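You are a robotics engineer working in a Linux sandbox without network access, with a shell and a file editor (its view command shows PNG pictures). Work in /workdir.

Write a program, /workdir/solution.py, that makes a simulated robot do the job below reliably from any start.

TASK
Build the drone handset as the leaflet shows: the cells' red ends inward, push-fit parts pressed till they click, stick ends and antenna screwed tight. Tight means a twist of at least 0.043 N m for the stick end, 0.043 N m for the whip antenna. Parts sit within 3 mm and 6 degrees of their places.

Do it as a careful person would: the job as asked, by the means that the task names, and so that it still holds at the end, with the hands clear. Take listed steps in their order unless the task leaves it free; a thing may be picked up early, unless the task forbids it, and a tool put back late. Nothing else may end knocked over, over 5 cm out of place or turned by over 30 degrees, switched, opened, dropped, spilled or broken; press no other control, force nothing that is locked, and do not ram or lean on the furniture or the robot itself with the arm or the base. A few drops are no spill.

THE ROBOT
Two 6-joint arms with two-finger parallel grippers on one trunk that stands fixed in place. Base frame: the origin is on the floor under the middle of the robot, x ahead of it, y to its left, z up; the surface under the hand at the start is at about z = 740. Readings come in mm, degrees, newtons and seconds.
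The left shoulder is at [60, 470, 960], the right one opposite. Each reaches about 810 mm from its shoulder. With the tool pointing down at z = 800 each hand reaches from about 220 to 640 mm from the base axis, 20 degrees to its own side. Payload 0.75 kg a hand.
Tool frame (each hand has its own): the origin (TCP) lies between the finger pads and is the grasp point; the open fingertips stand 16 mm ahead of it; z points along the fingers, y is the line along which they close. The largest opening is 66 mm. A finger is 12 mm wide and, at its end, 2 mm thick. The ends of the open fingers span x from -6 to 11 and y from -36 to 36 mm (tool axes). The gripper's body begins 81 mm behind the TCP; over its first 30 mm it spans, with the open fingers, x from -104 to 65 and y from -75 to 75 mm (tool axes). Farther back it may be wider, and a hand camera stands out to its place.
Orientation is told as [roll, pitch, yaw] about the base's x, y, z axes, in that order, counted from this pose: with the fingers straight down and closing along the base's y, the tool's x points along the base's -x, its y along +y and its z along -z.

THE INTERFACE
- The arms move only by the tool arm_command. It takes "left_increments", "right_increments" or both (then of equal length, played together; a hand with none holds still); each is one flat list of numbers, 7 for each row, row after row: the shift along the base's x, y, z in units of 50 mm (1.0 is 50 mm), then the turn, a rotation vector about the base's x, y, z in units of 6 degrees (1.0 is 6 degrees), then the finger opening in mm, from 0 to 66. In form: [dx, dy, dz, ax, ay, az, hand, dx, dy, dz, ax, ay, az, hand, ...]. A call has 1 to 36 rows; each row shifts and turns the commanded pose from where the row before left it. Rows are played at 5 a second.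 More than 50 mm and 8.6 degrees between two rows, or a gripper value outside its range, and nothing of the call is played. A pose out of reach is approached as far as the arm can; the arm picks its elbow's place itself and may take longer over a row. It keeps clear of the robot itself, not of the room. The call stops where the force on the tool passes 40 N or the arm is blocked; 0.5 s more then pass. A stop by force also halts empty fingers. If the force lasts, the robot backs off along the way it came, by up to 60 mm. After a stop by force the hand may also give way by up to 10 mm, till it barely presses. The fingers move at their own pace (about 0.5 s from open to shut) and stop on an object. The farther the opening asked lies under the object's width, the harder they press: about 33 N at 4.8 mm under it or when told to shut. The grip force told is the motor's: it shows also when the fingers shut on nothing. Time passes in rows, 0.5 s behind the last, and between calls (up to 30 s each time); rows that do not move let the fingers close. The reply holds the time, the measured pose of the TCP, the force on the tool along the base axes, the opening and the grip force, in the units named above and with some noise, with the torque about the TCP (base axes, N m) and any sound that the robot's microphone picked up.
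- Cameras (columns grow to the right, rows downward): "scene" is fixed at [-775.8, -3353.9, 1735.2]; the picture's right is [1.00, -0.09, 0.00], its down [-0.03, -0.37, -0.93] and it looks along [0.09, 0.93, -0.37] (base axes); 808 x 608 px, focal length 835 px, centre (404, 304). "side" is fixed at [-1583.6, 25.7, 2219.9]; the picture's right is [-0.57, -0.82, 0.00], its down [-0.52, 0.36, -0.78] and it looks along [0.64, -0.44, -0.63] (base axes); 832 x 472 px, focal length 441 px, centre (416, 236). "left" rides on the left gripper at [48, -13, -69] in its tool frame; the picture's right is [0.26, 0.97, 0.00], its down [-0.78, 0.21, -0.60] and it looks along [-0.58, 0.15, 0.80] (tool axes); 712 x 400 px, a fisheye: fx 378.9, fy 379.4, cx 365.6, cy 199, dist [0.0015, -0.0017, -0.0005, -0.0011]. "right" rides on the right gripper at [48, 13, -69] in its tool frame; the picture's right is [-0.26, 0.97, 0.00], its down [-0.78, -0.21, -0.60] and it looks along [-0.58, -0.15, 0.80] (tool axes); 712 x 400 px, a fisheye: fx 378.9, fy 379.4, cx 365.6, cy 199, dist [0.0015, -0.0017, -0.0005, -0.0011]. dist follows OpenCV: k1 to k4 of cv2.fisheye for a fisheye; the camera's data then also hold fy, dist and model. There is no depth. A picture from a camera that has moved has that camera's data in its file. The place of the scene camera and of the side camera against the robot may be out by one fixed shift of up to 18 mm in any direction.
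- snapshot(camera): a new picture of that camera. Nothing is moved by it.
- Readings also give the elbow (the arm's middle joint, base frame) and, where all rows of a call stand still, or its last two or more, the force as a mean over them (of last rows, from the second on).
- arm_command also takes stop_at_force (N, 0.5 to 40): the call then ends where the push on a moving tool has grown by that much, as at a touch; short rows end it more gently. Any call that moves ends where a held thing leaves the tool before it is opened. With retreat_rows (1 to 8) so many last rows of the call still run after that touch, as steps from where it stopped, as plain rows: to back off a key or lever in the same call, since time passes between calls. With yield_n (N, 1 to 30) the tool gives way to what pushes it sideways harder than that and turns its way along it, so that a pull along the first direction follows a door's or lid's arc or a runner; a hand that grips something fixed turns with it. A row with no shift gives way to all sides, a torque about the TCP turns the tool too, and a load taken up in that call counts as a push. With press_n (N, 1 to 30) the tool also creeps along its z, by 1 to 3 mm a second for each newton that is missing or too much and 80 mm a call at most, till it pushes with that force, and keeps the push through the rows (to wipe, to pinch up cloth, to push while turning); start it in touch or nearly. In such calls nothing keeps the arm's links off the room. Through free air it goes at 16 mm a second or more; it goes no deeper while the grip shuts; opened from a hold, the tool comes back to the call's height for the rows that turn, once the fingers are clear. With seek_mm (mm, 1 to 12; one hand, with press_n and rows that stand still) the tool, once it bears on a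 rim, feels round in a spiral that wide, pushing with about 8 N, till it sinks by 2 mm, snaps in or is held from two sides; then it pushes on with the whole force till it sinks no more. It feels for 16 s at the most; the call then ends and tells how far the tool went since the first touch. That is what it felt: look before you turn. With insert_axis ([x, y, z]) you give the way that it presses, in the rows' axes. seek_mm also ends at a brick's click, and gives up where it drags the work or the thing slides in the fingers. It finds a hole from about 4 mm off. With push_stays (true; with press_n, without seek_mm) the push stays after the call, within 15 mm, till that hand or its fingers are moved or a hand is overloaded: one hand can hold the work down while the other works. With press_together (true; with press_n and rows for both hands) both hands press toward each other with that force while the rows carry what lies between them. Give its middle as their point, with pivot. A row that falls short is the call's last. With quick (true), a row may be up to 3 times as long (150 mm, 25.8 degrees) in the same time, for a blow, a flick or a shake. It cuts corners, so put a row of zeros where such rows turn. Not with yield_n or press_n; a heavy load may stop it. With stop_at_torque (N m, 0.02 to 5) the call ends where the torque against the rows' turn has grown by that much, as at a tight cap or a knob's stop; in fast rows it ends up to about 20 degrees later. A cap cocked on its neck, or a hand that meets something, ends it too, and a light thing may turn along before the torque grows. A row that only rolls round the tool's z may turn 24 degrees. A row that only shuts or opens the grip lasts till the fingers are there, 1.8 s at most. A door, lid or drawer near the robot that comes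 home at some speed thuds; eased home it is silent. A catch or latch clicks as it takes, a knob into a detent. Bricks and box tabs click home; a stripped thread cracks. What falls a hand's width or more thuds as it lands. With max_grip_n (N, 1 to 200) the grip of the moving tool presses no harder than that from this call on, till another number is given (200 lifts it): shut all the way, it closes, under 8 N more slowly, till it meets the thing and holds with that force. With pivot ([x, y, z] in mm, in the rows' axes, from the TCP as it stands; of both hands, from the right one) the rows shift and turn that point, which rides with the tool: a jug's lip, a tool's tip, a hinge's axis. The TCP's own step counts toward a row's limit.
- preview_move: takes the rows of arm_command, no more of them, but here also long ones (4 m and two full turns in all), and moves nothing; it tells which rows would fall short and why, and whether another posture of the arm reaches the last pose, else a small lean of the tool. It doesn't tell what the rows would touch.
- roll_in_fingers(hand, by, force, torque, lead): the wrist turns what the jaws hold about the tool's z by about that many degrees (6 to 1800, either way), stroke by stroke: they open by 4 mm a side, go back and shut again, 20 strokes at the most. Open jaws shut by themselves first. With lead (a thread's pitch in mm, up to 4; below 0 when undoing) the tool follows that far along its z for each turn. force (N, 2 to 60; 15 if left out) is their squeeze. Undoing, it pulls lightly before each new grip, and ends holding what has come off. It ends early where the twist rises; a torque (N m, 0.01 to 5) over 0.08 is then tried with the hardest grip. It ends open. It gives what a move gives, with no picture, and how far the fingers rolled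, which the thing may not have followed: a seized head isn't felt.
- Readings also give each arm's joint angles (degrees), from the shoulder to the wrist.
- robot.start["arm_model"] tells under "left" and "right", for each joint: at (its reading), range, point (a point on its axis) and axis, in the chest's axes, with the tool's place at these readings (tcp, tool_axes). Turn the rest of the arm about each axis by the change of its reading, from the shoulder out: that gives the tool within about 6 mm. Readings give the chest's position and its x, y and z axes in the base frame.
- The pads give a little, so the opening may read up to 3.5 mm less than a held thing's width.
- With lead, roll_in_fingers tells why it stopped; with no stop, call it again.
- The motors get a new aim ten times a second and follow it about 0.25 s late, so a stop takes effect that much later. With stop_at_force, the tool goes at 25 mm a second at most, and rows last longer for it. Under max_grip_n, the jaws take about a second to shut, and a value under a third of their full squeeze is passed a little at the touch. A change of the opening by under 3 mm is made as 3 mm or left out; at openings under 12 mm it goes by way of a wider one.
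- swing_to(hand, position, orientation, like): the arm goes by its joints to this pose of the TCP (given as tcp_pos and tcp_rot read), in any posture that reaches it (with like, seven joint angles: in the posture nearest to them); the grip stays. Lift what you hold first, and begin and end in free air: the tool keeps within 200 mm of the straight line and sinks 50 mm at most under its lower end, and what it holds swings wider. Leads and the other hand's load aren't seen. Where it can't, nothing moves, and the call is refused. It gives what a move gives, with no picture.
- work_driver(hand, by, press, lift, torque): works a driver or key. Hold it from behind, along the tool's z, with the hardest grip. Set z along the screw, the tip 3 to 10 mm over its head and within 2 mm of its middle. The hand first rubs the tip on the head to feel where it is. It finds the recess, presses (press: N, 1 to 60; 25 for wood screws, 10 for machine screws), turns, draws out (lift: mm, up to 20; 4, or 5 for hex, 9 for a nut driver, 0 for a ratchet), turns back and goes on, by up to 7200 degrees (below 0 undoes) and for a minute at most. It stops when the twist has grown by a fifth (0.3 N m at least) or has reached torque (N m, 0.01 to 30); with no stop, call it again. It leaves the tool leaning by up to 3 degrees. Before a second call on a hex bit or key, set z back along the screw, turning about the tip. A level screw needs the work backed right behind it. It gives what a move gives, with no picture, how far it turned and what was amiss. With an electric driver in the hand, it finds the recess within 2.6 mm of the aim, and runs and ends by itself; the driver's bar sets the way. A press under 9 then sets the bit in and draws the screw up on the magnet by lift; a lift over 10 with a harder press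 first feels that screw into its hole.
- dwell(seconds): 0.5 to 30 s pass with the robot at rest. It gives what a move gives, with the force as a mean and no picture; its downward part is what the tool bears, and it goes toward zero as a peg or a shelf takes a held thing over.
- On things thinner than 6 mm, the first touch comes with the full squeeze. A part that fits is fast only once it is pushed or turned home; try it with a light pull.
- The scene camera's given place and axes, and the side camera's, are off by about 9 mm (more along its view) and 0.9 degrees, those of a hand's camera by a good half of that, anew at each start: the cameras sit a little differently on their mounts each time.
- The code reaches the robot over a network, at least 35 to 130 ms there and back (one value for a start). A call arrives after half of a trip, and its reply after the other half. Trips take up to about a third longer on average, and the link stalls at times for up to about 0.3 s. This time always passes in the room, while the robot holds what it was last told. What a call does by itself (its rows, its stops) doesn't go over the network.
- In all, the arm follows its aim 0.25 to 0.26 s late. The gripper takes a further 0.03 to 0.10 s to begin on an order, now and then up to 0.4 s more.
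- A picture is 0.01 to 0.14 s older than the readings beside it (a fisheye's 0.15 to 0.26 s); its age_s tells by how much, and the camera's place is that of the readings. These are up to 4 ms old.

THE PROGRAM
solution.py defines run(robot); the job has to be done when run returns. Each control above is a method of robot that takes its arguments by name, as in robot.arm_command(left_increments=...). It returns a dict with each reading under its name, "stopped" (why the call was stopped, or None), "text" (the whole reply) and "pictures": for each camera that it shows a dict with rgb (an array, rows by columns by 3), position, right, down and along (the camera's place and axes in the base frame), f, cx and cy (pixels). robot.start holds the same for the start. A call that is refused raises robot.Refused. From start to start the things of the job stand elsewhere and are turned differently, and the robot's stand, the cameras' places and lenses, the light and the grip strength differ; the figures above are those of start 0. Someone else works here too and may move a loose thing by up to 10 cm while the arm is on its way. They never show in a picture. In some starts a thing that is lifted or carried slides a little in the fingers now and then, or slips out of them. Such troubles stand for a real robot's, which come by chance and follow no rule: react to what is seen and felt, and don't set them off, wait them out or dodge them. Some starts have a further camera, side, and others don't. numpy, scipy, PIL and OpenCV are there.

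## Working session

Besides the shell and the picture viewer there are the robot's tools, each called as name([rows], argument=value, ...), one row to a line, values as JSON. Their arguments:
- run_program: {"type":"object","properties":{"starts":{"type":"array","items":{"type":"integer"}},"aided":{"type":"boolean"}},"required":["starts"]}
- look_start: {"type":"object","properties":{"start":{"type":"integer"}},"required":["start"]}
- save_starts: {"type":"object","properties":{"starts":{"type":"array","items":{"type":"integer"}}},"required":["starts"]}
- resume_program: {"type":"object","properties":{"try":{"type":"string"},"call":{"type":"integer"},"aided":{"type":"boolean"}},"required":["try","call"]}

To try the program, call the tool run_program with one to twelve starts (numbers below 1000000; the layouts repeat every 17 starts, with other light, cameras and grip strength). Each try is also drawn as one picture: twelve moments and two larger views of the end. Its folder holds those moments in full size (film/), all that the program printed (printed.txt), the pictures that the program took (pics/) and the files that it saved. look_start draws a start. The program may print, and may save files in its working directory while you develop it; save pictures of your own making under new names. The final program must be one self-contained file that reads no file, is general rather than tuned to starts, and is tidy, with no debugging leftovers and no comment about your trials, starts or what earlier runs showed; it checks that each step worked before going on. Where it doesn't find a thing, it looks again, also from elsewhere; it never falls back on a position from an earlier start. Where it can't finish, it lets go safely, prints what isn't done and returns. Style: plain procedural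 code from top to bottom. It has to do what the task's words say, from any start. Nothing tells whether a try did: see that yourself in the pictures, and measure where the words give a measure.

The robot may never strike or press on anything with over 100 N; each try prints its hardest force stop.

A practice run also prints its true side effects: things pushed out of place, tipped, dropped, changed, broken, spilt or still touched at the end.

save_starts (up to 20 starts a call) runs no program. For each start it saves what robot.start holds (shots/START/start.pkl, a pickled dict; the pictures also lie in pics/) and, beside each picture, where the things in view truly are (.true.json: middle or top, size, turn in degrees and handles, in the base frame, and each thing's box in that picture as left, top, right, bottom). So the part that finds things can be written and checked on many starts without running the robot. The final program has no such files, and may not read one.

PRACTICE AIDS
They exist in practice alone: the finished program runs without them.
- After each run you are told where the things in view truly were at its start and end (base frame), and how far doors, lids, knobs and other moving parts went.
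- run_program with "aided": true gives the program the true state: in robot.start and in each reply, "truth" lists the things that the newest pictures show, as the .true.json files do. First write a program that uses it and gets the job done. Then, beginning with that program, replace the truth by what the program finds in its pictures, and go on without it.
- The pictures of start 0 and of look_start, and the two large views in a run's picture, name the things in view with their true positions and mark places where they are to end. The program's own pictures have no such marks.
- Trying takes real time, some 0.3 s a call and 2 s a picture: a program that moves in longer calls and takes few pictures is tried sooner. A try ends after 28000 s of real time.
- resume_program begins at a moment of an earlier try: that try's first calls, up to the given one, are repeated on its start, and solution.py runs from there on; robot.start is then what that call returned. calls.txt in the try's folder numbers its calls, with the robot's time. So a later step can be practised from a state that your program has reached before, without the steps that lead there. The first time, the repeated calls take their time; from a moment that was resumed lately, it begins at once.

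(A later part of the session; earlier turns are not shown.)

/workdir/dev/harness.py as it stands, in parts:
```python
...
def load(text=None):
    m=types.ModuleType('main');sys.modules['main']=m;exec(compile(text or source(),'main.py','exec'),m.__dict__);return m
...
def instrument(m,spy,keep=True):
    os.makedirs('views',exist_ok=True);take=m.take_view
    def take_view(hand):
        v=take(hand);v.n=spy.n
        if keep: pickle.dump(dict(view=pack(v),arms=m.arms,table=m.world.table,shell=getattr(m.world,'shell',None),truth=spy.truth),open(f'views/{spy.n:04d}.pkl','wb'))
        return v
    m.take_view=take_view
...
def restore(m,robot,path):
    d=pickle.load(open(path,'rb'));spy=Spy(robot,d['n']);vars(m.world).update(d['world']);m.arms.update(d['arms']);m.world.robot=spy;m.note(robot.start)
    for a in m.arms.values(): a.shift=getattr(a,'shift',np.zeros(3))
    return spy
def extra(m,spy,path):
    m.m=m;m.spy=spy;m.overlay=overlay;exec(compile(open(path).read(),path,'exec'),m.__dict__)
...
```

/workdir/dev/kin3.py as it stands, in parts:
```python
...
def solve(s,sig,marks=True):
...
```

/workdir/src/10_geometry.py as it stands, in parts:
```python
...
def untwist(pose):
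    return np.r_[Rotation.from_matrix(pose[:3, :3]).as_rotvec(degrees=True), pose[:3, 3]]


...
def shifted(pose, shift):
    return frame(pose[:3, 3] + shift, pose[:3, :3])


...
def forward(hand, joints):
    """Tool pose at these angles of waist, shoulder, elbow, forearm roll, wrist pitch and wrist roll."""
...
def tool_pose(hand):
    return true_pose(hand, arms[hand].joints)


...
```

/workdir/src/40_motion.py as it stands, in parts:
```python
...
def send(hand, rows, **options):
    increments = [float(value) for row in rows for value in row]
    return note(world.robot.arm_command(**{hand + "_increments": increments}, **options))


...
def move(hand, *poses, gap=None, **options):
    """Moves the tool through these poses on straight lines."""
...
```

View /workdir/v/a.png

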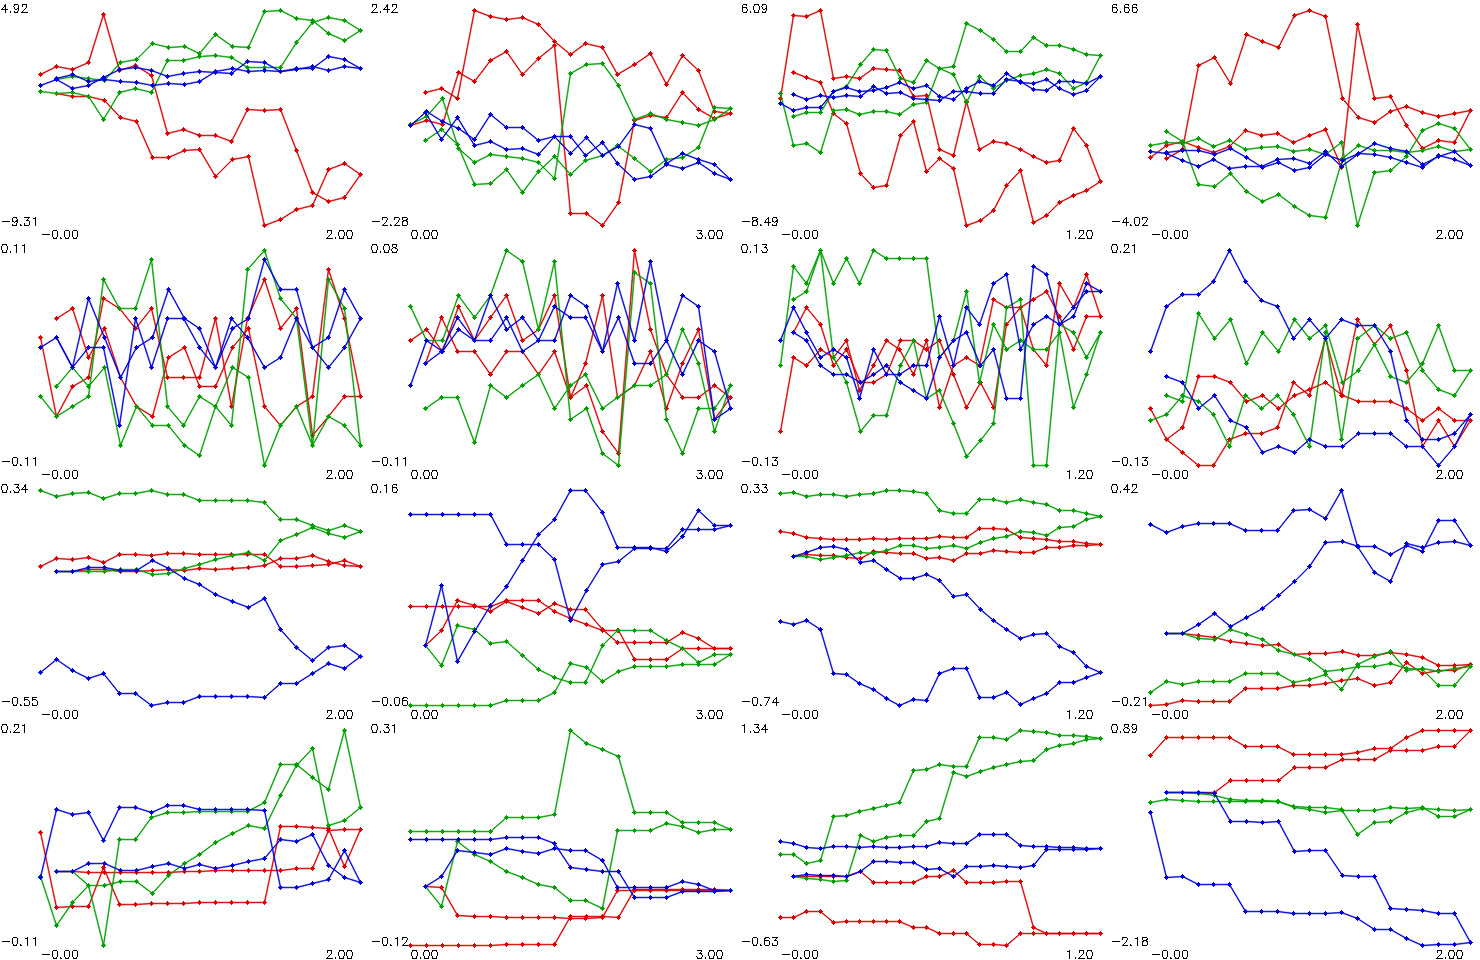

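```bash
cd /workdir; cat > solution.py <<'E'
import sys;sys.path.insert(0,'/workdir/dev')
from harness import *
def run(robot):
    m=load();spy=restore(m,robot,'/workdir/runs/014_start7/cp_hover.pkl');instrument(m,spy);extra(m,spy,'/workdir/dev/mech.py')
    globals().update({k:v for k,v in vars(m).items() if not k.startswith('__')})
    h='left';arm=arms[h];rng=np.random.default_rng(1)
    p=tool_pose(h);move(h,shifted(p,70*Z));log=[]
    for d in ((0,0,62),(60,-70,62),(-90,80,70)):
        move(h,shifted(p,d));cum=np.zeros(3)
        for k in range(70):
            s=rng.normal(size=3)*rng.choice([.5,1,2])*[1,1,1.5]-.15*cum;cum+=s;q=arm.joints;F=spy.last['left_ft_force']
            r=send(h,[[*s/50,0,0,0,0],[0]*7]);log.append((q,np.array(F),s,arm.joints,np.array(r['left_ft_force'])))
    pickle.dump(log,open('log.pkl','wb'))
E
cat > dev/resp.py <<'E'
import sys;sys.path.insert(0,'/workdir/dev')
from harness import *
m=load();globals().update({k:v for k,v in vars(m).items() if not k.startswith('__')})
L=pickle.load(open(glob.glob('runs/021*/log.pkl')[0],'rb'));h='left'
def jac(q):
    p=forward(h,q);return np.array([np.r_[(forward(h,q+.01*d)[:3,3]-p[:3,3]),untwist(forward(h,q+.01*d)@inv(p))[:3]]/.01 for d in np.eye(6)]).T
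J=np.array([jac(l[0]) for l in L]);F0,S,F1=(np.array([l[k] for l in L]) for k in (1,2,4));DQ=np.array([l[3]-l[0] for l in L])
A=np.array([np.linalg.solve(j,np.r_[s,0,0,0]) for j,s in zip(J,S)])
# which linear map takes force to lead?  d(lead)=A-DQ
for name,Jv in (('tcp',J[:,:3,:3]),('wrist',np.array([jac(l[0])[:3,:3]-np.cross(jac(l[0])[3:,:3].T,199.8*forward(h,l[0])[:3,2]).T*np.pi/180 for l in L]))):
    T=-np.einsum('nij,ni->nj',Jv,F1-F0)*180/np.pi/1000
    for j in range(3):
        c=np.linalg.lstsq((A-DQ)[:,:3],T[:,j],rcond=None)[0];print(name,j,c,'res',(T[:,j]-(A-DQ)[:,:3]@c).std().round(2),'of',T[:,j].std().round(2))
pickle.dump((J,F0,S,F1,DQ,A),open('/tmp/resp.pkl','wb'))
E
```

```text
(no output)
```

resume_program(try="014_start7", call=184)

```text
start 7: the program ran to its end; ended at 502 s after 214 calls; force stops 0; side effects: tx board is still touched; picture: runs/021_start7/film.png
truly, at the start (base frame, mm): main board middle [394.0, 436.0, 746.0], turned -144.0 degrees; round speaker middle [273.0, -37.0, 745.0], turned 30.0 degrees; round cell middle [320.0, 149.0, 749.0], turned -119.0 degrees; stick gimbal middle [317.0, 53.0, 763.0], turned -159.0 degrees; round cell middle [403.0, -203.0, 749.0], turned -37.0 degrees; stick gimbal middle [346.0, 259.0, 763.0], turned 135.0 degrees; radio module middle [325.0, -197.0, 747.0], turned 167.0 degrees; cooling fan middle [363.0, -24.0, 744.0], turned -95.0 degrees; display middle [435.0, -285.0, 750.0], turned 35.0 degrees; stick end middle [655.0, 151.0, 746.0], turned -162.0 degrees; trim knob middle [745.0, -260.0, 747.0], turned 111.0 degrees; stick end middle [622.0, -61.0, 746.0], turned 104.0 degrees; trim knob middle [324.0, -46.0, 747.0], turned 142.0 degrees; toggle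 switch middle [316.0, -290.0, 747.0], turned -22.0 degrees; toggle switch middle [551.0, -131.0, 749.0], turned 137.0 degrees; toggle switch middle [543.0, -161.0, 749.0], turned -180.0 degrees
truly, at the end (base frame, mm): main board middle [380.0, 306.0, 827.0], turned -91.0 degrees; round speaker middle [273.0, -37.0, 745.0], turned 30.0 degrees; round cell middle [320.0, 149.0, 749.0], turned -119.0 degrees; stick gimbal middle [317.0, 53.0, 763.0], turned -159.0 degrees; round cell middle [403.0, -203.0, 749.0], turned -37.0 degrees; stick gimbal middle [346.0, 259.0, 763.0], turned 135.0 degrees; radio module middle [325.0, -197.0, 747.0], turned 167.0 degrees; cooling fan middle [363.0, -24.0, 744.0], turned -95.0 degrees; display middle [435.0, -285.0, 750.0], turned 35.0 degrees; stick end middle [655.0, 151.0, 746.0], turned -162.0 degrees; trim knob middle [745.0, -260.0, 747.0], turned 111.0 degrees; stick end middle [622.0, -61.0, 746.0], turned 104.0 degrees; trim knob middle [324.0, -46.0, 747.0], turned 142.0 degrees; toggle switch middle [316.0, -290.0, 747.0], turned -22.0 degrees; toggle switch middle [551.0, -131.0, 749.0], turned 137.0 degrees; toggle switch middle [543.0, -161.0, 749.0], turned -180.0 degrees
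```

```bash
cd /workdir; python dev/resp.py
```

```text
tcp 0 [ 1.06  0.06 -0.15] res 0.34 of 0.38
tcp 1 [-0.22  1.37  3.2 ] res 0.81 of 1.19
tcp 2 [ 0.17 -0.9   4.99] res 1.23 of 2.28
wrist 0 [ 1.04 -0.02  0.02] res 0.32 of 0.36
wrist 1 [-0.24  2.68  0.3 ] res 0.47 of 0.95
wrist 2 [0.15 0.41 2.09] res 0.49 of 0.8
```

```bash
cd /workdir && ls && wc -l src/*.py dev/*.py && cat src/10_geometry.py
```

```text
dev
pics
runs
shots
solution.py
src
start0
tr
up.py
v
  149 src/10_geometry.py
  171 src/20_models.py
  206 src/30_vision.py
  117 src/40_motion.py
  101 src/50_calibration.py
   44 src/60_survey.py
  127 dev/base.py
   20 dev/cal0.py
   12 dev/crops.py
   22 dev/fing0.py
   39 dev/fing1.py
   70 dev/fitmodel.py
   66 dev/harness.py
   33 dev/joint.py
   26 dev/kin2.py
   38 dev/kin3.py
   57 dev/mech.py
   94 dev/parts0.py
   14 dev/resp.py
   57 dev/sfm.py
   23 dev/stiff.py
    6 dev/truth.py
  158 dev/vis.py
 1650 total
"""Builds the drone handset.

Both arms are calibrated against the back shell, and the table is surveyed with the hand cameras. Every thing is
located by fitting the edges of a solid model to the pictures. The left arm fits all parts from straight above; parts
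that it cannot take that way are first carried over or stood up. Lengths are in mm, angles in degrees, and poses are
4 x 4 matrices in the base frame unless their name says otherwise.
"""
import itertools
from types import SimpleNamespace as Record

import cv2
import numpy as np
from numpy.linalg import inv, norm
from scipy.optimize import least_squares
from scipy.spatial.transform import Rotation

HANDS = ("left", "right")
SIDE = {"left": 1, "right": -1}
X, Y, Z = np.eye(3)

arms = {}
world = Record()


class Trouble(Exception):
    """A step did not work out."""


# ---------------------------------------------------------------- frames

def turn(vector):
    """Rotation matrix of a rotation vector."""
    return Rotation.from_rotvec(vector, degrees=True).as_matrix()


def frame(place=(0, 0, 0), rotation=(0, 0, 0)):
    """Pose from a place and a rotation vector or matrix."""
    pose = np.eye(4)
    pose[:3, :3] = turn(rotation) if np.ndim(rotation) == 1 else rotation
    pose[:3, 3] = place
    return pose


def twist(six):
    """Pose from a rotation vector followed by a shift."""
    return frame(six[3:], six[:3])


def untwist(pose):
    return np.r_[Rotation.from_matrix(pose[:3, :3]).as_rotvec(degrees=True), pose[:3, 3]]


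def apply(pose, points):
    return np.asarray(points) @ pose[:3, :3].T + pose[:3, 3]


def shifted(pose, shift):
    return frame(pose[:3, 3] + shift, pose[:3, :3])


def unit(vector):
    return vector / (norm(vector, axis=-1, keepdims=True) + 1e-12)


def heading(vector):
    return np.degrees(np.arctan2(vector[1], vector[0]))


def angle(a, b):
    return np.degrees(np.arccos(np.clip(unit(a) @ unit(b), -1, 1)))


def spread(rotation, shift, pose=np.eye(4)):
    """Information matrix of a pose that is known to within these deviations along the axes that it is told in."""
    scaled = np.kron(np.eye(2), pose[:3, :3]).T / np.r_[np.broadcast_to(rotation, 3), np.broadcast_to(shift, 3)]
    return scaled @ scaled.T


# ---------------------------------------------------------------- kinematics

UPPER_ARM, FOREARM, WRIST = np.array([60.0, 0, 300]), 300.0, 199.8
JOINT_LOW = np.array([-100, -100, 26, -115, 12, -165])
JOINT_HIGH = np.array([100, 68, 160, 115, 120, 165])
FRICTION = np.array([0.22, 0.7, 0.42, 0.12, 0.1, 0.3])
TOOL_DOWN = np.diag([-1.0, 1, -1])


def shoulder(hand):
    return np.array([60, 470 * SIDE[hand], 960.0])


def forward(hand, joints):
    """Tool pose at these angles of waist, shoulder, elbow, forearm roll, wrist pitch and wrist roll."""
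    r = turn(np.array([Z, Y, Y, Z, Y, Z]) * joints[:, None])
    upper = r[0] @ r[1]
    fore = upper @ r[2]
    tool = fore @ r[3] @ r[4] @ r[5]
    return frame(shoulder(hand) + upper @ UPPER_ARM + FOREARM * fore[:, 2] + WRIST * tool[:, 2], tool)


def inverse(hand, pose):
    """Joint angles for one tool pose or a stack of them; a pose too far away gives a straight elbow."""
    wrist = pose[..., :3, 3] - WRIST * pose[..., :3, 2] - shoulder(hand)
    upper, crook = norm(UPPER_ARM), np.arctan2(UPPER_ARM[0], UPPER_ARM[2])
    waist = np.arctan2(wrist[..., 1], wrist[..., 0])
    bend = np.arccos(np.clip(((wrist ** 2).sum(-1) - upper ** 2 - FOREARM ** 2) / (2 * upper * FOREARM), -1, 1))
    lean = (np.arctan2(norm(wrist[..., :2], axis=-1), wrist[..., 2])
            - np.arctan2(FOREARM * np.sin(bend), upper + FOREARM * np.cos(bend)))
    fore = turn(np.degrees(waist)[..., None] * Z) @ turn(np.degrees(lean + bend)[..., None] * Y)
    rest = np.swapaxes(fore, -1, -2) @ pose[..., :3, :3]
    return np.degrees(np.stack([waist, lean - crook, bend + crook, np.arctan2(rest[..., 1, 2], rest[..., 0, 2]),
                                np.arccos(np.clip(rest[..., 2, 2], -1, 1)),
                                np.arctan2(rest[..., 2, 1], -rest[..., 2, 0])], -1))


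def true_pose(hand, joints):
    """Where the tool truly is when the motors read these angles."""
    return shifted(forward(hand, joints + arms[hand].offsets), arms[hand].shift)


def joints_for(hand, pose):
    """What the motors read when the tool truly is at this pose."""
    return inverse(hand, frame(-arms[hand].shift) @ pose) - arms[hand].offsets


def tool_pose(hand):
    return true_pose(hand, arms[hand].joints)


def reachable(hand, pose, margin=0):
    joints = joints_for(hand, pose)
    return ((joints > JOINT_LOW + margin) & (joints < JOINT_HIGH - margin)).all(-1)


def sag(joints):
    """How far gravity draws each joint beyond its command."""
    upper, fore = np.sin(np.radians([joints[1] + 11.3, joints[1] + joints[2]]))
    return np.array([0, 1.2 * upper + 0.45 * fore, 0.6 * fore, 0, 0, 0])


def note(reading):
    """Takes over the joint angles and finger gaps of a reply, and passes the reply on."""
    for hand in HANDS:
        rotation = Rotation.from_euler("xyz", reading[hand + "_tcp_rot"], degrees=True).as_matrix() @ TOOL_DOWN
        arms[hand].joints = inverse(hand, frame(reading[hand + "_tcp_pos"], rotation))
        arms[hand].gap = reading[hand + "_finger_gap"]
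    return reading
```

```bash
cd /workdir && cat src/20_models.py
```

```text
# ---------------------------------------------------------------- solid models

TABLE = (0.62, 0.57, 0.46)
BLACK, CHARCOAL, GREY, WHITE = (0.12, 0.11, 0.1), (0.3, 0.32, 0.35), (0.38, 0.39, 0.42), (0.85, 0.84, 0.8)
STEEL, GOLD, YELLOW, RED = (0.55, 0.54, 0.51), (0.72, 0.58, 0.22), (0.8, 0.58, 0.05), (0.65, 0.08, 0.06)
GREEN, BLUE, SKY, HOLE = (0.08, 0.45, 0.22), (0.08, 0.28, 0.58), (0.2, 0.5, 0.65), (0.25, 0.22, 0.15)
FLOOR = 6.5


def loft(low, top, colour, round_=False, edges=True):
    """Convex solid between two polygons, as its face planes and its edges with the faces that meet there."""
    low, top = np.array(low, float), np.array(top, float)
    count = len(low)
    k, following = np.arange(count), np.roll(np.arange(count), -1)
    middle = (low.mean(0) + top.mean(0)) / 2
    caps = [np.cross(ring - middle, ring[following] - middle).sum(0) for ring in (low, top)]
    normals = unit(np.vstack([np.cross(low[following] - top, top[following] - low)] + caps))
    anchors = np.vstack([low, low[0], top[0]])
    normals *= np.sign(((anchors - middle) * normals).sum(1))[:, None]
    return Record(normals=normals, levels=(normals * anchors).sum(1), middle=middle, colour=colour, edges=edges,
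                  radius=norm(np.vstack([low, top]) - middle, axis=1).max(),
                  starts=np.vstack([low, top, low]), ends=np.vstack([low[following], top[following], top]),
                  faces=np.c_[np.r_[k, k, k], np.r_[0 * k + count, 0 * k + count + 1, (k - 1) % count]],
                  smooth=np.r_[np.zeros(2 * count, bool), np.full(count, round_)])


def prism(polygon, z0, z1, colour, **kind):
    return loft([(*p, z0) for p in polygon], [(*p, z1) for p in polygon], colour, **kind)


def box(x, y, width, depth, z0, z1, colour, **kind):
    corners = np.array([[-1, -1], [1, -1], [1, 1], [-1, 1]]) * [width / 2, depth / 2] + [x, y]
    return prism(corners, z0, z1, colour, **kind)


def circle(degrees):
    return np.c_[np.cos(np.radians(degrees)), np.sin(np.radians(degrees))]


def rod(x, y, radius, z0, z1, colour, top_radius=None, edges=True):
    count = 12 if radius < 4 else 24 if radius < 10 else 40
    ring = circle(np.arange(count) * 360 / count) * (1.5 - np.cos(np.pi / count) / 2)
    return loft([(*p, z0) for p in ring * radius + [x, y]], [(*p, z1) for p in ring * (top_radius or radius) + [x, y]],
                colour, True, edges)


def curved_wall(x, y, inner, outer, z0, z1, colour, degrees):
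    ring = circle(degrees)
    return [prism(np.array([a * inner, a * outer, b * outer, b * inner]) + [x, y], z0, z1, colour, round_=True)
            for a, b in zip(ring, ring[1:])]


def quadrants(x, y):
    return [(x, y), (-x, y), (-x, -y), (x, -y)]


def plate(width, depth, radius, z0, z1, colour):
    corners = [corner + radius * circle(90 * k + np.arange(0, 91, 30))
               for k, corner in enumerate(quadrants(width / 2 - radius, depth / 2 - radius))]
    return prism(np.vstack(corners), z0, z1, colour, round_=True)


def brackets(x, y, half_width, half_depth, wall, leg, z0, z1, colour):
    solids = []
    for a, b in quadrants(1, 1):
        solids += [box(x + a * (half_width + wall / 2), y + b * (half_depth + wall - leg / 2), wall, leg, z0, z1, colour),
                   box(x + a * (half_width + wall - leg / 2), y + b * (half_depth + wall / 2), leg, wall, z0, z1, colour)]
    return solids


def moved(solids, pose):
    result = []
    for solid in solids:
        copy = Record(**vars(solid))
        copy.starts, copy.ends, copy.middle = (apply(pose, p) for p in (solid.starts, solid.ends, solid.middle))
        copy.normals = solid.normals @ pose[:3, :3].T
        copy.levels = solid.levels + copy.normals @ pose[:3, 3]
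        result.append(copy)
    return result


def make_model(solids, step=1.5):
    """Solids together with evenly spaced points on their edges."""
    drawn = [solid for solid in solids if solid.edges]
    starts, ends, smooth = (np.concatenate([getattr(s, key) for s in drawn]) for key in ("starts", "ends", "smooth"))
    normals = np.concatenate([solid.normals[solid.faces] for solid in drawn])
    lengths = norm(ends - starts, axis=1)
    counts = np.maximum(1, np.round(lengths / step)).astype(int)
    edge = np.repeat(np.arange(len(counts)), counts)
    share = (np.arange(len(edge)) - np.repeat(np.cumsum(counts) - counts, counts) + 0.5) / counts[edge]
    return Record(solids=solids, points=starts[edge] + (ends - starts)[edge] * share[:, None], smooth=smooth[edge],
                  tangents=unit(ends - starts)[edge], normals=normals[edge], lengths=(lengths / counts)[edge])


def finger_solids(gap):
    """The two wedge-shaped fingers, in the tool frame."""
    solids = []
    for side in (-1, 1):
        for z0, z1, edges in ((15, -38, True), (-38, -72, False)):
            back = np.array([15 - z0, 15 - z1, 15 - z1, 15 - z0])
            x = np.array([-1.1, -1.1, 9.1, 9.1]) + back * [-0.355, -0.355, 0.195, 0.195]
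            inner = gap / 2 + 0.1 * back
            solids.append(loft(np.c_[x, side * inner, 15 - back],
                               np.c_[x, side * (inner + 1.25 + 0.36 * back), 15 - back], BLACK, edges=edges))
        hub = rod(22, 54, 9.5, side * (gap / 2 + 6), side * (gap / 2 + 24), BLACK, edges=False)
        solids += moved([hub, box(12, 70, 34, 24, side * (gap / 2 + 6), side * (gap / 2 + 30), BLACK, edges=False)],
                        frame(rotation=-90 * X))
    return solids


def back_shell_solids():
    """The back shell: origin on the table under its middle, x along its long side, y toward the antenna."""
    solids = [box(0, 0, 180, 136, 0, FLOOR, (0.33, 0.34, 0.37), edges=False)]
    for k, corner in enumerate(quadrants(84.5, 62.7)):
        solids += curved_wall(*corner, 4.9, 7, 4.5, 18.1, GREY, 90 * k + np.arange(0, 91, 30))
    for s in (-1, 1):
        solids += [box(0, s * 68.65, 169, 2.1, 4.5, 18.1, GREY), box(s * 90.45, 0, 2.1, 125.4, 4.5, 18.1, GREY),
                   rod(s * 24, 54, 5.4, FLOOR, 30.5, GREEN), rod(s * 24, 54, 2.85, 30.5, 45.1, STEEL),
                   box(s * 18.6, -48, 2.2, 13.7, FLOOR, 25.4, RED), box(s * 87.4, -48, 2, 13.7, FLOOR, 25.4, BLACK),
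                   rod(s * 17, 39, 1.25, FLOOR, 14.1, STEEL)]
        solids += brackets(s * 55, 3, 23.6, 23.6, 2.2, 11, FLOOR, 13.4, GREY)
        solids += [box(s * x, -48, 5.7, 19.1, FLOOR, 11.6, BLACK) for x in (34, 72)]
        for t in (-1, 1):
            solids += [box(s * 36, t * 65.3, 11.8, 2.3, FLOOR, 23.3, GREY),
                       box(s * 87.3, t * 30, 2.3, 5.8, FLOOR, 23.3, GREY)]
            solids += [box(s * x, -48 + t * 10.85, 5.7, 2.6, FLOOR, 20.7, BLACK) for x in (34, 72)]
            for x in (49, 74):
                solids += [box(s * x + t * 8.5, 52, 1.8, 18.8, FLOOR, 15.2, BLACK),
                           box(s * x, 52 + t * 8.5, 18.8, 1.8, FLOOR, 15.2, BLACK)]
    solids += [rod(0, 57, 4.2, FLOOR, 38.8, GOLD), rod(0, 57, 3, 38.8, 45.6, GOLD), rod(0, -28, 1.25, FLOOR, 14.1, STEEL)]
    return solids + curved_wall(0, -50, 13.8, 16.2, FLOOR, 10.5, GREY, np.arange(0, 361, 22.5))


def front_shell_solids():
    holes = [(0, 57, 4.85)] + [(s * x, y, radius) for s in (-1, 1)
                               for x, y, radius in ((55, 3, 21), (74, 52, 4.25), (49, 52, 4.25), (24, 54, 3.65))]
    return ([plate(184, 140, 8.3, 0, 20, WHITE), box(0, 24, 14.4, 24, 20, 31.6, BLACK),
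             box(0, -10, 40.1, 28.2, 20, 20.05, HOLE)] + [rod(*hole, 20, 20.05, HOLE) for hole in holes])


def board_solids():
    return ([plate(43.9, 75.9, 2.2, 6.9, 8.1, GREEN), box(0, 1, 41, 56, 0, 6.9, BLACK),
             rod(0, -34, 1.75, 8.1, 8.15, BLACK)] + [box(0, y, 20.2, 4.4, 8.1, 8.3, GOLD) for y in (-16, 18.8)]
            + brackets(0, 18.8, 14.6, 12.6, 1.5, 6.4, 8.1, 11.4, BLACK)
            + brackets(0, -16, 19.55, 13.55, 1.5, 6.4, 8.1, 11.4, BLACK))


SOLIDS = {
    "back shell": back_shell_solids(),
    "front shell": front_shell_solids(),
    "main board": board_solids(),
    "display": [box(0, 0, 38, 26.1, 0, 21.2, WHITE), box(0, 0, 35.5, 23.6, 21.2, 21.3, BLACK),
                box(0, 0, 32.2, 19.3, 21.2, 21.4, SKY)],
    "radio module": [box(0, 0, 28, 24, 0, 10, STEEL)] + [rod(*p, 1, 10, 13.6, GOLD) for p in quadrants(8.1, 8.1)],
    "fan": [box(0, 0, 22.9, 22.9, 0, 8, (0.16, 0.16, 0.16)), rod(0, 0, 4.1, 8, 8.1, CHARCOAL)],
    "cell": moved([rod(0, 0, 8.8, -32.4, 20.5, (0.15, 0.6, 0.28)), rod(0, 0, 8.8, 20.5, 32.3, RED)],
                  frame((0, 0, 9), 90 * Y)),
    "speaker": [rod(0, 0, 13, 0, 10.9, STEEL), rod(0, 0, 11.4, 10.9, 11, BLACK)],
    "switch": [box(0, 0, 13.7, 13.7, 0, 22.6, YELLOW), box(0, 0, 14, 14, 22.6, 25.3, STEEL),
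               rod(0, 0, 3.1, 25.3, 32.3, STEEL), rod(0, 0, 1.2, 32.3, 47.5, STEEL, 1.8)],
    "gimbal": [box(0, 0, 45.8, 45.8, 0, 24, BLACK), rod(0, 0, 20.5, 24, 29.7, BLACK, edges=False),
               rod(0, 0, 20.6, 29.5, 29.8, STEEL), rod(0, 0, 18.6, 29.8, 29.9, BLACK),
               rod(0, 0, 16, 29.9, 35, BLACK, 6, edges=False), rod(0, 0, 3.6, 35, 37, STEEL),
               rod(0, 0, 2.2, 37, 46.5, STEEL)],
    "knob": [rod(0, 0, 8.5, 0, 14.6, BLUE)],
    "stick end": [rod(0, 0, 6.4, 0, 19.9, RED)],
    "antenna": [rod(0, 0, 6.4, 0, 11, GOLD), rod(0, 0, 5, 11, 69, BLACK, 4), rod(0, 0, 4, 69, 72, BLACK, 2.5)],
}
MODELS = {kind: make_model(solids, 2.5 if "shell" in kind else 1.2) for kind, solids in SOLIDS.items()}
```

```bash
cd /workdir && cat src/30_vision.py
```

```text
# ---------------------------------------------------------------- pictures

WIDTH, HEIGHT = 712, 400


def project(points):
    """Pixels of points given in a hand camera's frame."""
    radius = np.hypot(points[..., 0], points[..., 1]) + 1e-9
    theta = np.arctan2(radius, points[..., 2])
    stretch = theta * np.polyval(world.lens.bend, theta * theta) / radius
    return points[..., :2] * stretch[..., None] * world.lens.focal + world.lens.centre


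def rays(pixels):
    """Unit directions of pixels in a hand camera's frame."""
    plane = (pixels - world.lens.centre) / world.lens.focal
    theta = radius = norm(plane, axis=-1) + 1e-9
    for _ in range(3):
        theta = radius / np.polyval(world.lens.bend, theta * theta)
    return np.concatenate([plane * (np.sin(theta) / radius)[..., None], np.cos(theta)[..., None]], -1)


def sample(image, pixels):
    """Values of an image at a two-dimensional array of pixels."""
    return cv2.remap(image, pixels.astype(np.float32), None, cv2.INTER_CUBIC, borderMode=cv2.BORDER_REPLICATE)


def silhouette(solids, in_camera, grow=0):
    """Mask of the pixels that these solids cover."""
    mask = np.zeros((HEIGHT, WIDTH), np.uint8)
    for solid in solids:
        points = np.concatenate([solid.starts + (solid.ends - solid.starts) * share for share in (0, 0.25, 0.5, 0.75)])
        pixels = project(apply(in_camera, points)).round().astype(np.int32)
        cv2.fillConvexPoly(mask, cv2.convexHull(pixels), 1)
    return cv2.dilate(mask, np.ones((2 * grow + 1, 2 * grow + 1))) > 0


def camera_pose(view):
    return true_pose(view.hand, view.joints) @ arms[view.hand].mount


def stated_pose(picture):
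    return twist(untwist(frame(picture["position"], np.array([picture[key] for key in ("right", "down", "along")]).T)))


def take_view(hand):
    """A picture from a hand camera, with its colours scaled so that the table always looks the same."""
    arm = arms[hand]
    picture = world.robot.snapshot(camera=hand)["pictures"][hand]
    arm.joints = inverse(hand, stated_pose(picture) @ inv(arm.stated_mount))
    view = Record(hand=hand, joints=arm.joints, gap=arm.gap)
    view.free = ~silhouette(finger_solids(view.gap), inv(arm.mount), 5)
    image = cv2.GaussianBlur(np.asarray(picture["rgb"], np.float32) / 255, (0, 0), 0.6)
    colours = image[::4, ::4][view.free[::4, ::4]] + 0.01
    tints = np.log(colours[:, [0, 2]] / colours[:, [1]])
    bright = colours[:, 1] > 0.6 * np.percentile(colours[:, 1], 75)
    if arm.table_colour is None:
        arm.table_colour = np.median(colours[bright], axis=0)
    alike = bright & (norm(tints - np.log(arm.table_colour[[0, 2]] / arm.table_colour[1]), axis=1) < 0.09)
    table = np.median(colours[alike], axis=0) if alike.mean() > 0.15 else arm.table_colour
    view.image = image * (TABLE / table).astype(np.float32)
    return view


# ---------------------------------------------------------------- fitting models to pictures

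def cast(solids, origin, directions):
    """For each ray: the distance to the first solid hit, its index (-1 for none) and the normal there."""
    distance = np.full(len(directions), np.inf)
    which, normal = np.full(len(directions), -1), np.zeros((len(directions), 3))
    for k, solid in enumerate(solids):
        toward = solid.middle - origin
        outside = toward @ toward - solid.radius ** 2
        near = np.nonzero(directions @ toward > np.sqrt(outside))[0] if outside > 0 else np.arange(len(directions))
        if not len(near):
            continue
        slope = directions[near] @ solid.normals.T
        depth = (solid.levels - solid.normals @ origin) / np.where(np.abs(slope) < 1e-9, 1e-9, slope)
        entering = np.where(slope < -1e-9, depth, -np.inf)
        entry, leave = entering.max(1), np.where(slope < -1e-9, np.inf, depth).min(1)
        hit = (entry < leave) & (entry > 0) & (entry < distance[near] + 1e-6)
        distance[near[hit]], which[near[hit]] = entry[hit], k
        normal[near[hit]] = solid.normals[entering.argmax(1)[hit]]
    return distance, which, normal


def outline(view, model, in_camera, others=(), hidden=None):
    """The edge points of a model that should show in a view, with their directions and expected colour steps.

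    Other solids, given in the model's frame, hide edges and lend their colours; edges inside `hidden` are left out.
    """
    origin = inv(in_camera)[:3, 3]
    facing = np.einsum("nij,nj->ni", model.normals, origin - model.points) > 0
    index = np.nonzero(np.where(model.smooth, facing[:, 0] != facing[:, 1], facing.any(1)))[0]
    points = apply(in_camera, model.points[index])
    pixels = project(points)
    keep = (points[:, 2] > 5) & ((pixels > 4) & (pixels < [WIDTH - 5, HEIGHT - 5])).all(1)
    keep[keep] = ~(~view.free if hidden is None else hidden)[tuple(pixels[keep].round().astype(int).T[::-1])]
    index, points, pixels = index[keep], points[keep], pixels[keep]
    along = (project(points + 0.01 * model.tangents[index] @ in_camera[:3, :3].T) - pixels) / 0.01
    across = unit(along[:, ::-1] * [-1, 1])
    solids = list(model.solids) + list(others)
    probes = np.vstack([pixels + step * across for step in (-0.05, 0.05, -1.2, 1.2)])
    distance, which, normal = cast(solids, origin, rays(probes) @ in_camera[:3, :3])
    light = 0.5 + 0.5 * np.clip(normal @ (camera_pose(view) @ in_camera)[2, :3], -0.3, 1)
    colour = np.array([s.colour for s in solids] + [TABLE])[which] * np.where(which < 0, 1, light)[:, None]
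    colour, excess = colour.reshape(4, -1, 3), distance.reshape(4, -1)[:2] - norm(points, axis=1)
    steps = colour[3] - colour[2]
    keep = ((np.abs(excess) < 1).any(0) & (excess.min(0) > -1)
            & (np.abs(colour[1] - colour[0]).max(1) > 0.04) & (np.abs(steps).max(1) > 0.04))
    shiny = np.array([s.colour == STEEL for s in solids] + [False])[which].reshape(4, -1)[2:].any(0)
    contrast = norm(steps, axis=1)
    weights = np.minimum(norm(along, axis=1) * model.lengths[index], 8) / 4 * np.minimum(1, 0.3 + contrast / 0.3)
    return Record(points=model.points[index][keep], across=across[keep], weights=weights[keep], contrast=contrast[keep],
                  steps=unit(steps)[keep], either_way=(shiny & (contrast < 0.3))[keep])


def edge_candidates(view, edges, in_camera, reach):
    """Up to four likely positions of each edge point along its normal, and their strengths."""
    pixels = project(apply(in_camera, edges.points))
    along = edges.across[:, ::-1] * [1, -1]
    ticks = np.arange(-reach - 1.5, reach + 1.6, 0.5)
    line = pixels[:, None] + ticks[:, None] * edges.across[:, None]
    profile = sum(sample(view.image, line + k * along[:, None]) for k in (-1.3, 0, 1.3)) / 3
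    slope = (profile[:, 4:] - profile[:, :-4]) / 2
    size = norm(slope, axis=2)
    matching = np.maximum((slope * edges.steps[:, None]).sum(2), 0) ** 2 / (size + 1e-6)
    response = np.where(edges.either_way[:, None], size, matching)
    before, here, after = response[:, :-2], response[:, 1:-1], response[:, 2:]
    peaks = np.where((here > before) & (here >= after), here, 0)
    best = np.argsort(-peaks, axis=1)[:, :4]
    before, here, after, peaks = (np.take_along_axis(v, best, 1) for v in (before, here, after, peaks))
    offsets = ticks[3:-3][best] + 0.25 * (before - after) / np.minimum(before - 2 * here + after, -1e-9)
    strengths = peaks ** 2 / (peaks ** 2 + (0.012 + 0.03 * edges.contrast[:, None]) ** 2)
    return (pixels * edges.across).sum(1)[:, None] + np.where(peaks > 0, offsets, 0), strengths


def fit(view, model, in_camera, prior, reaches=(8, 4, 2.5), expected=None, **scene):
    """Moves a model, held to its expected pose by the prior, till its edges lie on those of the picture."""
    expected = in_camera if expected is None else expected
    result = Record(in_camera=in_camera, score=0, length=0, information=np.zeros((6, 6)))
    for reach in reaches:
        edges = outline(view, model, in_camera, **scene)
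        if len(edges.points) < 8:
            return Record(in_camera=in_camera, score=0, length=0, information=np.zeros((6, 6)))
        positions, strengths = edge_candidates(view, edges, in_camera, reach)
        for blur in np.geomspace(max(reach / 2, 0.9), 0.9, 8 if reach > 5 else 4):
            points = apply(in_camera, edges.points)
            here, *nudged = ((project(points + d) * edges.across).sum(1) for d in [0, *0.01 * in_camera[:3, :3].T])
            slopes = (np.array(nudged) - here).T / 0.01
            slopes = np.c_[np.radians(np.cross(edges.points, slopes)), slopes]
            misses = positions - here[:, None]
            votes = strengths * np.exp(-misses ** 2 / (2 * blur ** 2))
            trust = edges.weights / (votes.sum(1) + 0.25) / (0.5 + blur) ** 2 / 2
            information = (slopes.T * trust * votes.sum(1)) @ slopes
            pull = slopes.T @ (trust * (votes * misses).sum(1)) - prior @ untwist(inv(expected) @ in_camera)
            in_camera = in_camera @ twist(np.linalg.solve(information + prior, pull))
        result = Record(in_camera=in_camera, score=np.average(votes.max(1), weights=edges.weights),
                        length=edges.weights.sum(), information=information)
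    return result


def scan(view, model, poses, span, blur, axes=None, **scene):
    """Slides a model, at each of these poses in the camera, over the table; gives (match, pose), best first."""
    smooth = cv2.GaussianBlur(view.image, (0, 0), blur)
    gradient = np.stack([cv2.Sobel(smooth, -1, 1, 0), cv2.Sobel(smooth, -1, 0, 1)]) / 8
    gradient /= np.sqrt((gradient ** 2).sum((0, 3), keepdims=True) + (0.025 / blur) ** 2)
    axes = camera_pose(view)[:2, :3] if axes is None else axes
    found = []
    for pose in poses:
        edges = outline(view, model, pose, **scene)
        if len(edges.points) < 8:
            continue
        some = slice(None, None, max(1, len(edges.points) // 200))
        points = apply(pose, edges.points[some])
        step = blur * norm(points.mean(0)) / world.lens.focal[0]
        ticks = np.arange(-np.ceil(span / step), np.ceil(span / step) + 1) * step
        shifts = np.array(list(itertools.product(ticks, ticks))) @ axes
        pixels = project(points[:, None] + shifts).astype(np.float32)
        slope = sum(cv2.remap(gradient[k], pixels, None, cv2.INTER_LINEAR) * edges.across[some, k, None, None]
                    for k in (0, 1))
        response = np.einsum("nkc,nc->nk", slope, edges.steps[some])
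        response = np.where(response > 0, 1, -0.3) * response ** 2
        response = np.where(edges.either_way[some, None], 0.6 * (slope ** 2).sum(2), response)
        match = np.average(response, axis=0, weights=edges.weights[some]).astype(np.float32)
        peaks = np.nonzero(match >= cv2.dilate(match.reshape(len(ticks), -1), np.ones((3, 3))).ravel())[0]
        found += [(match[k], shifted(pose, shifts[k])) for k in peaks[np.argsort(-match[peaks])[:2]]]
    return sorted(found, key=lambda entry: -entry[0])


def search(view, model, poses, span, prior, blur=2.0, tries=3, reaches=(7, 4, 2.5), axes=None, **scene):
    """The best fit among the most promising places that a scan finds."""
    starts = [pose for _, pose in scan(view, model, poses, span, blur, axes, **scene)[:tries]] or poses[:1]
    return max((fit(view, model, pose, prior, reaches, **scene) for pose in starts), key=lambda found: found.score)


def fuse(pose, prior, sightings, doubt):
    """Joins sightings (pose, information) into one pose; `doubt` is the information of each camera's own pose."""
    total, pull = prior.copy(), np.zeros(6)
    for seen, information in sightings:
        information = information @ inv(information + doubt) @ doubt
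        total += information
        pull += information @ untwist(inv(pose) @ seen)
    return pose @ twist(np.linalg.solve(total, pull))
```

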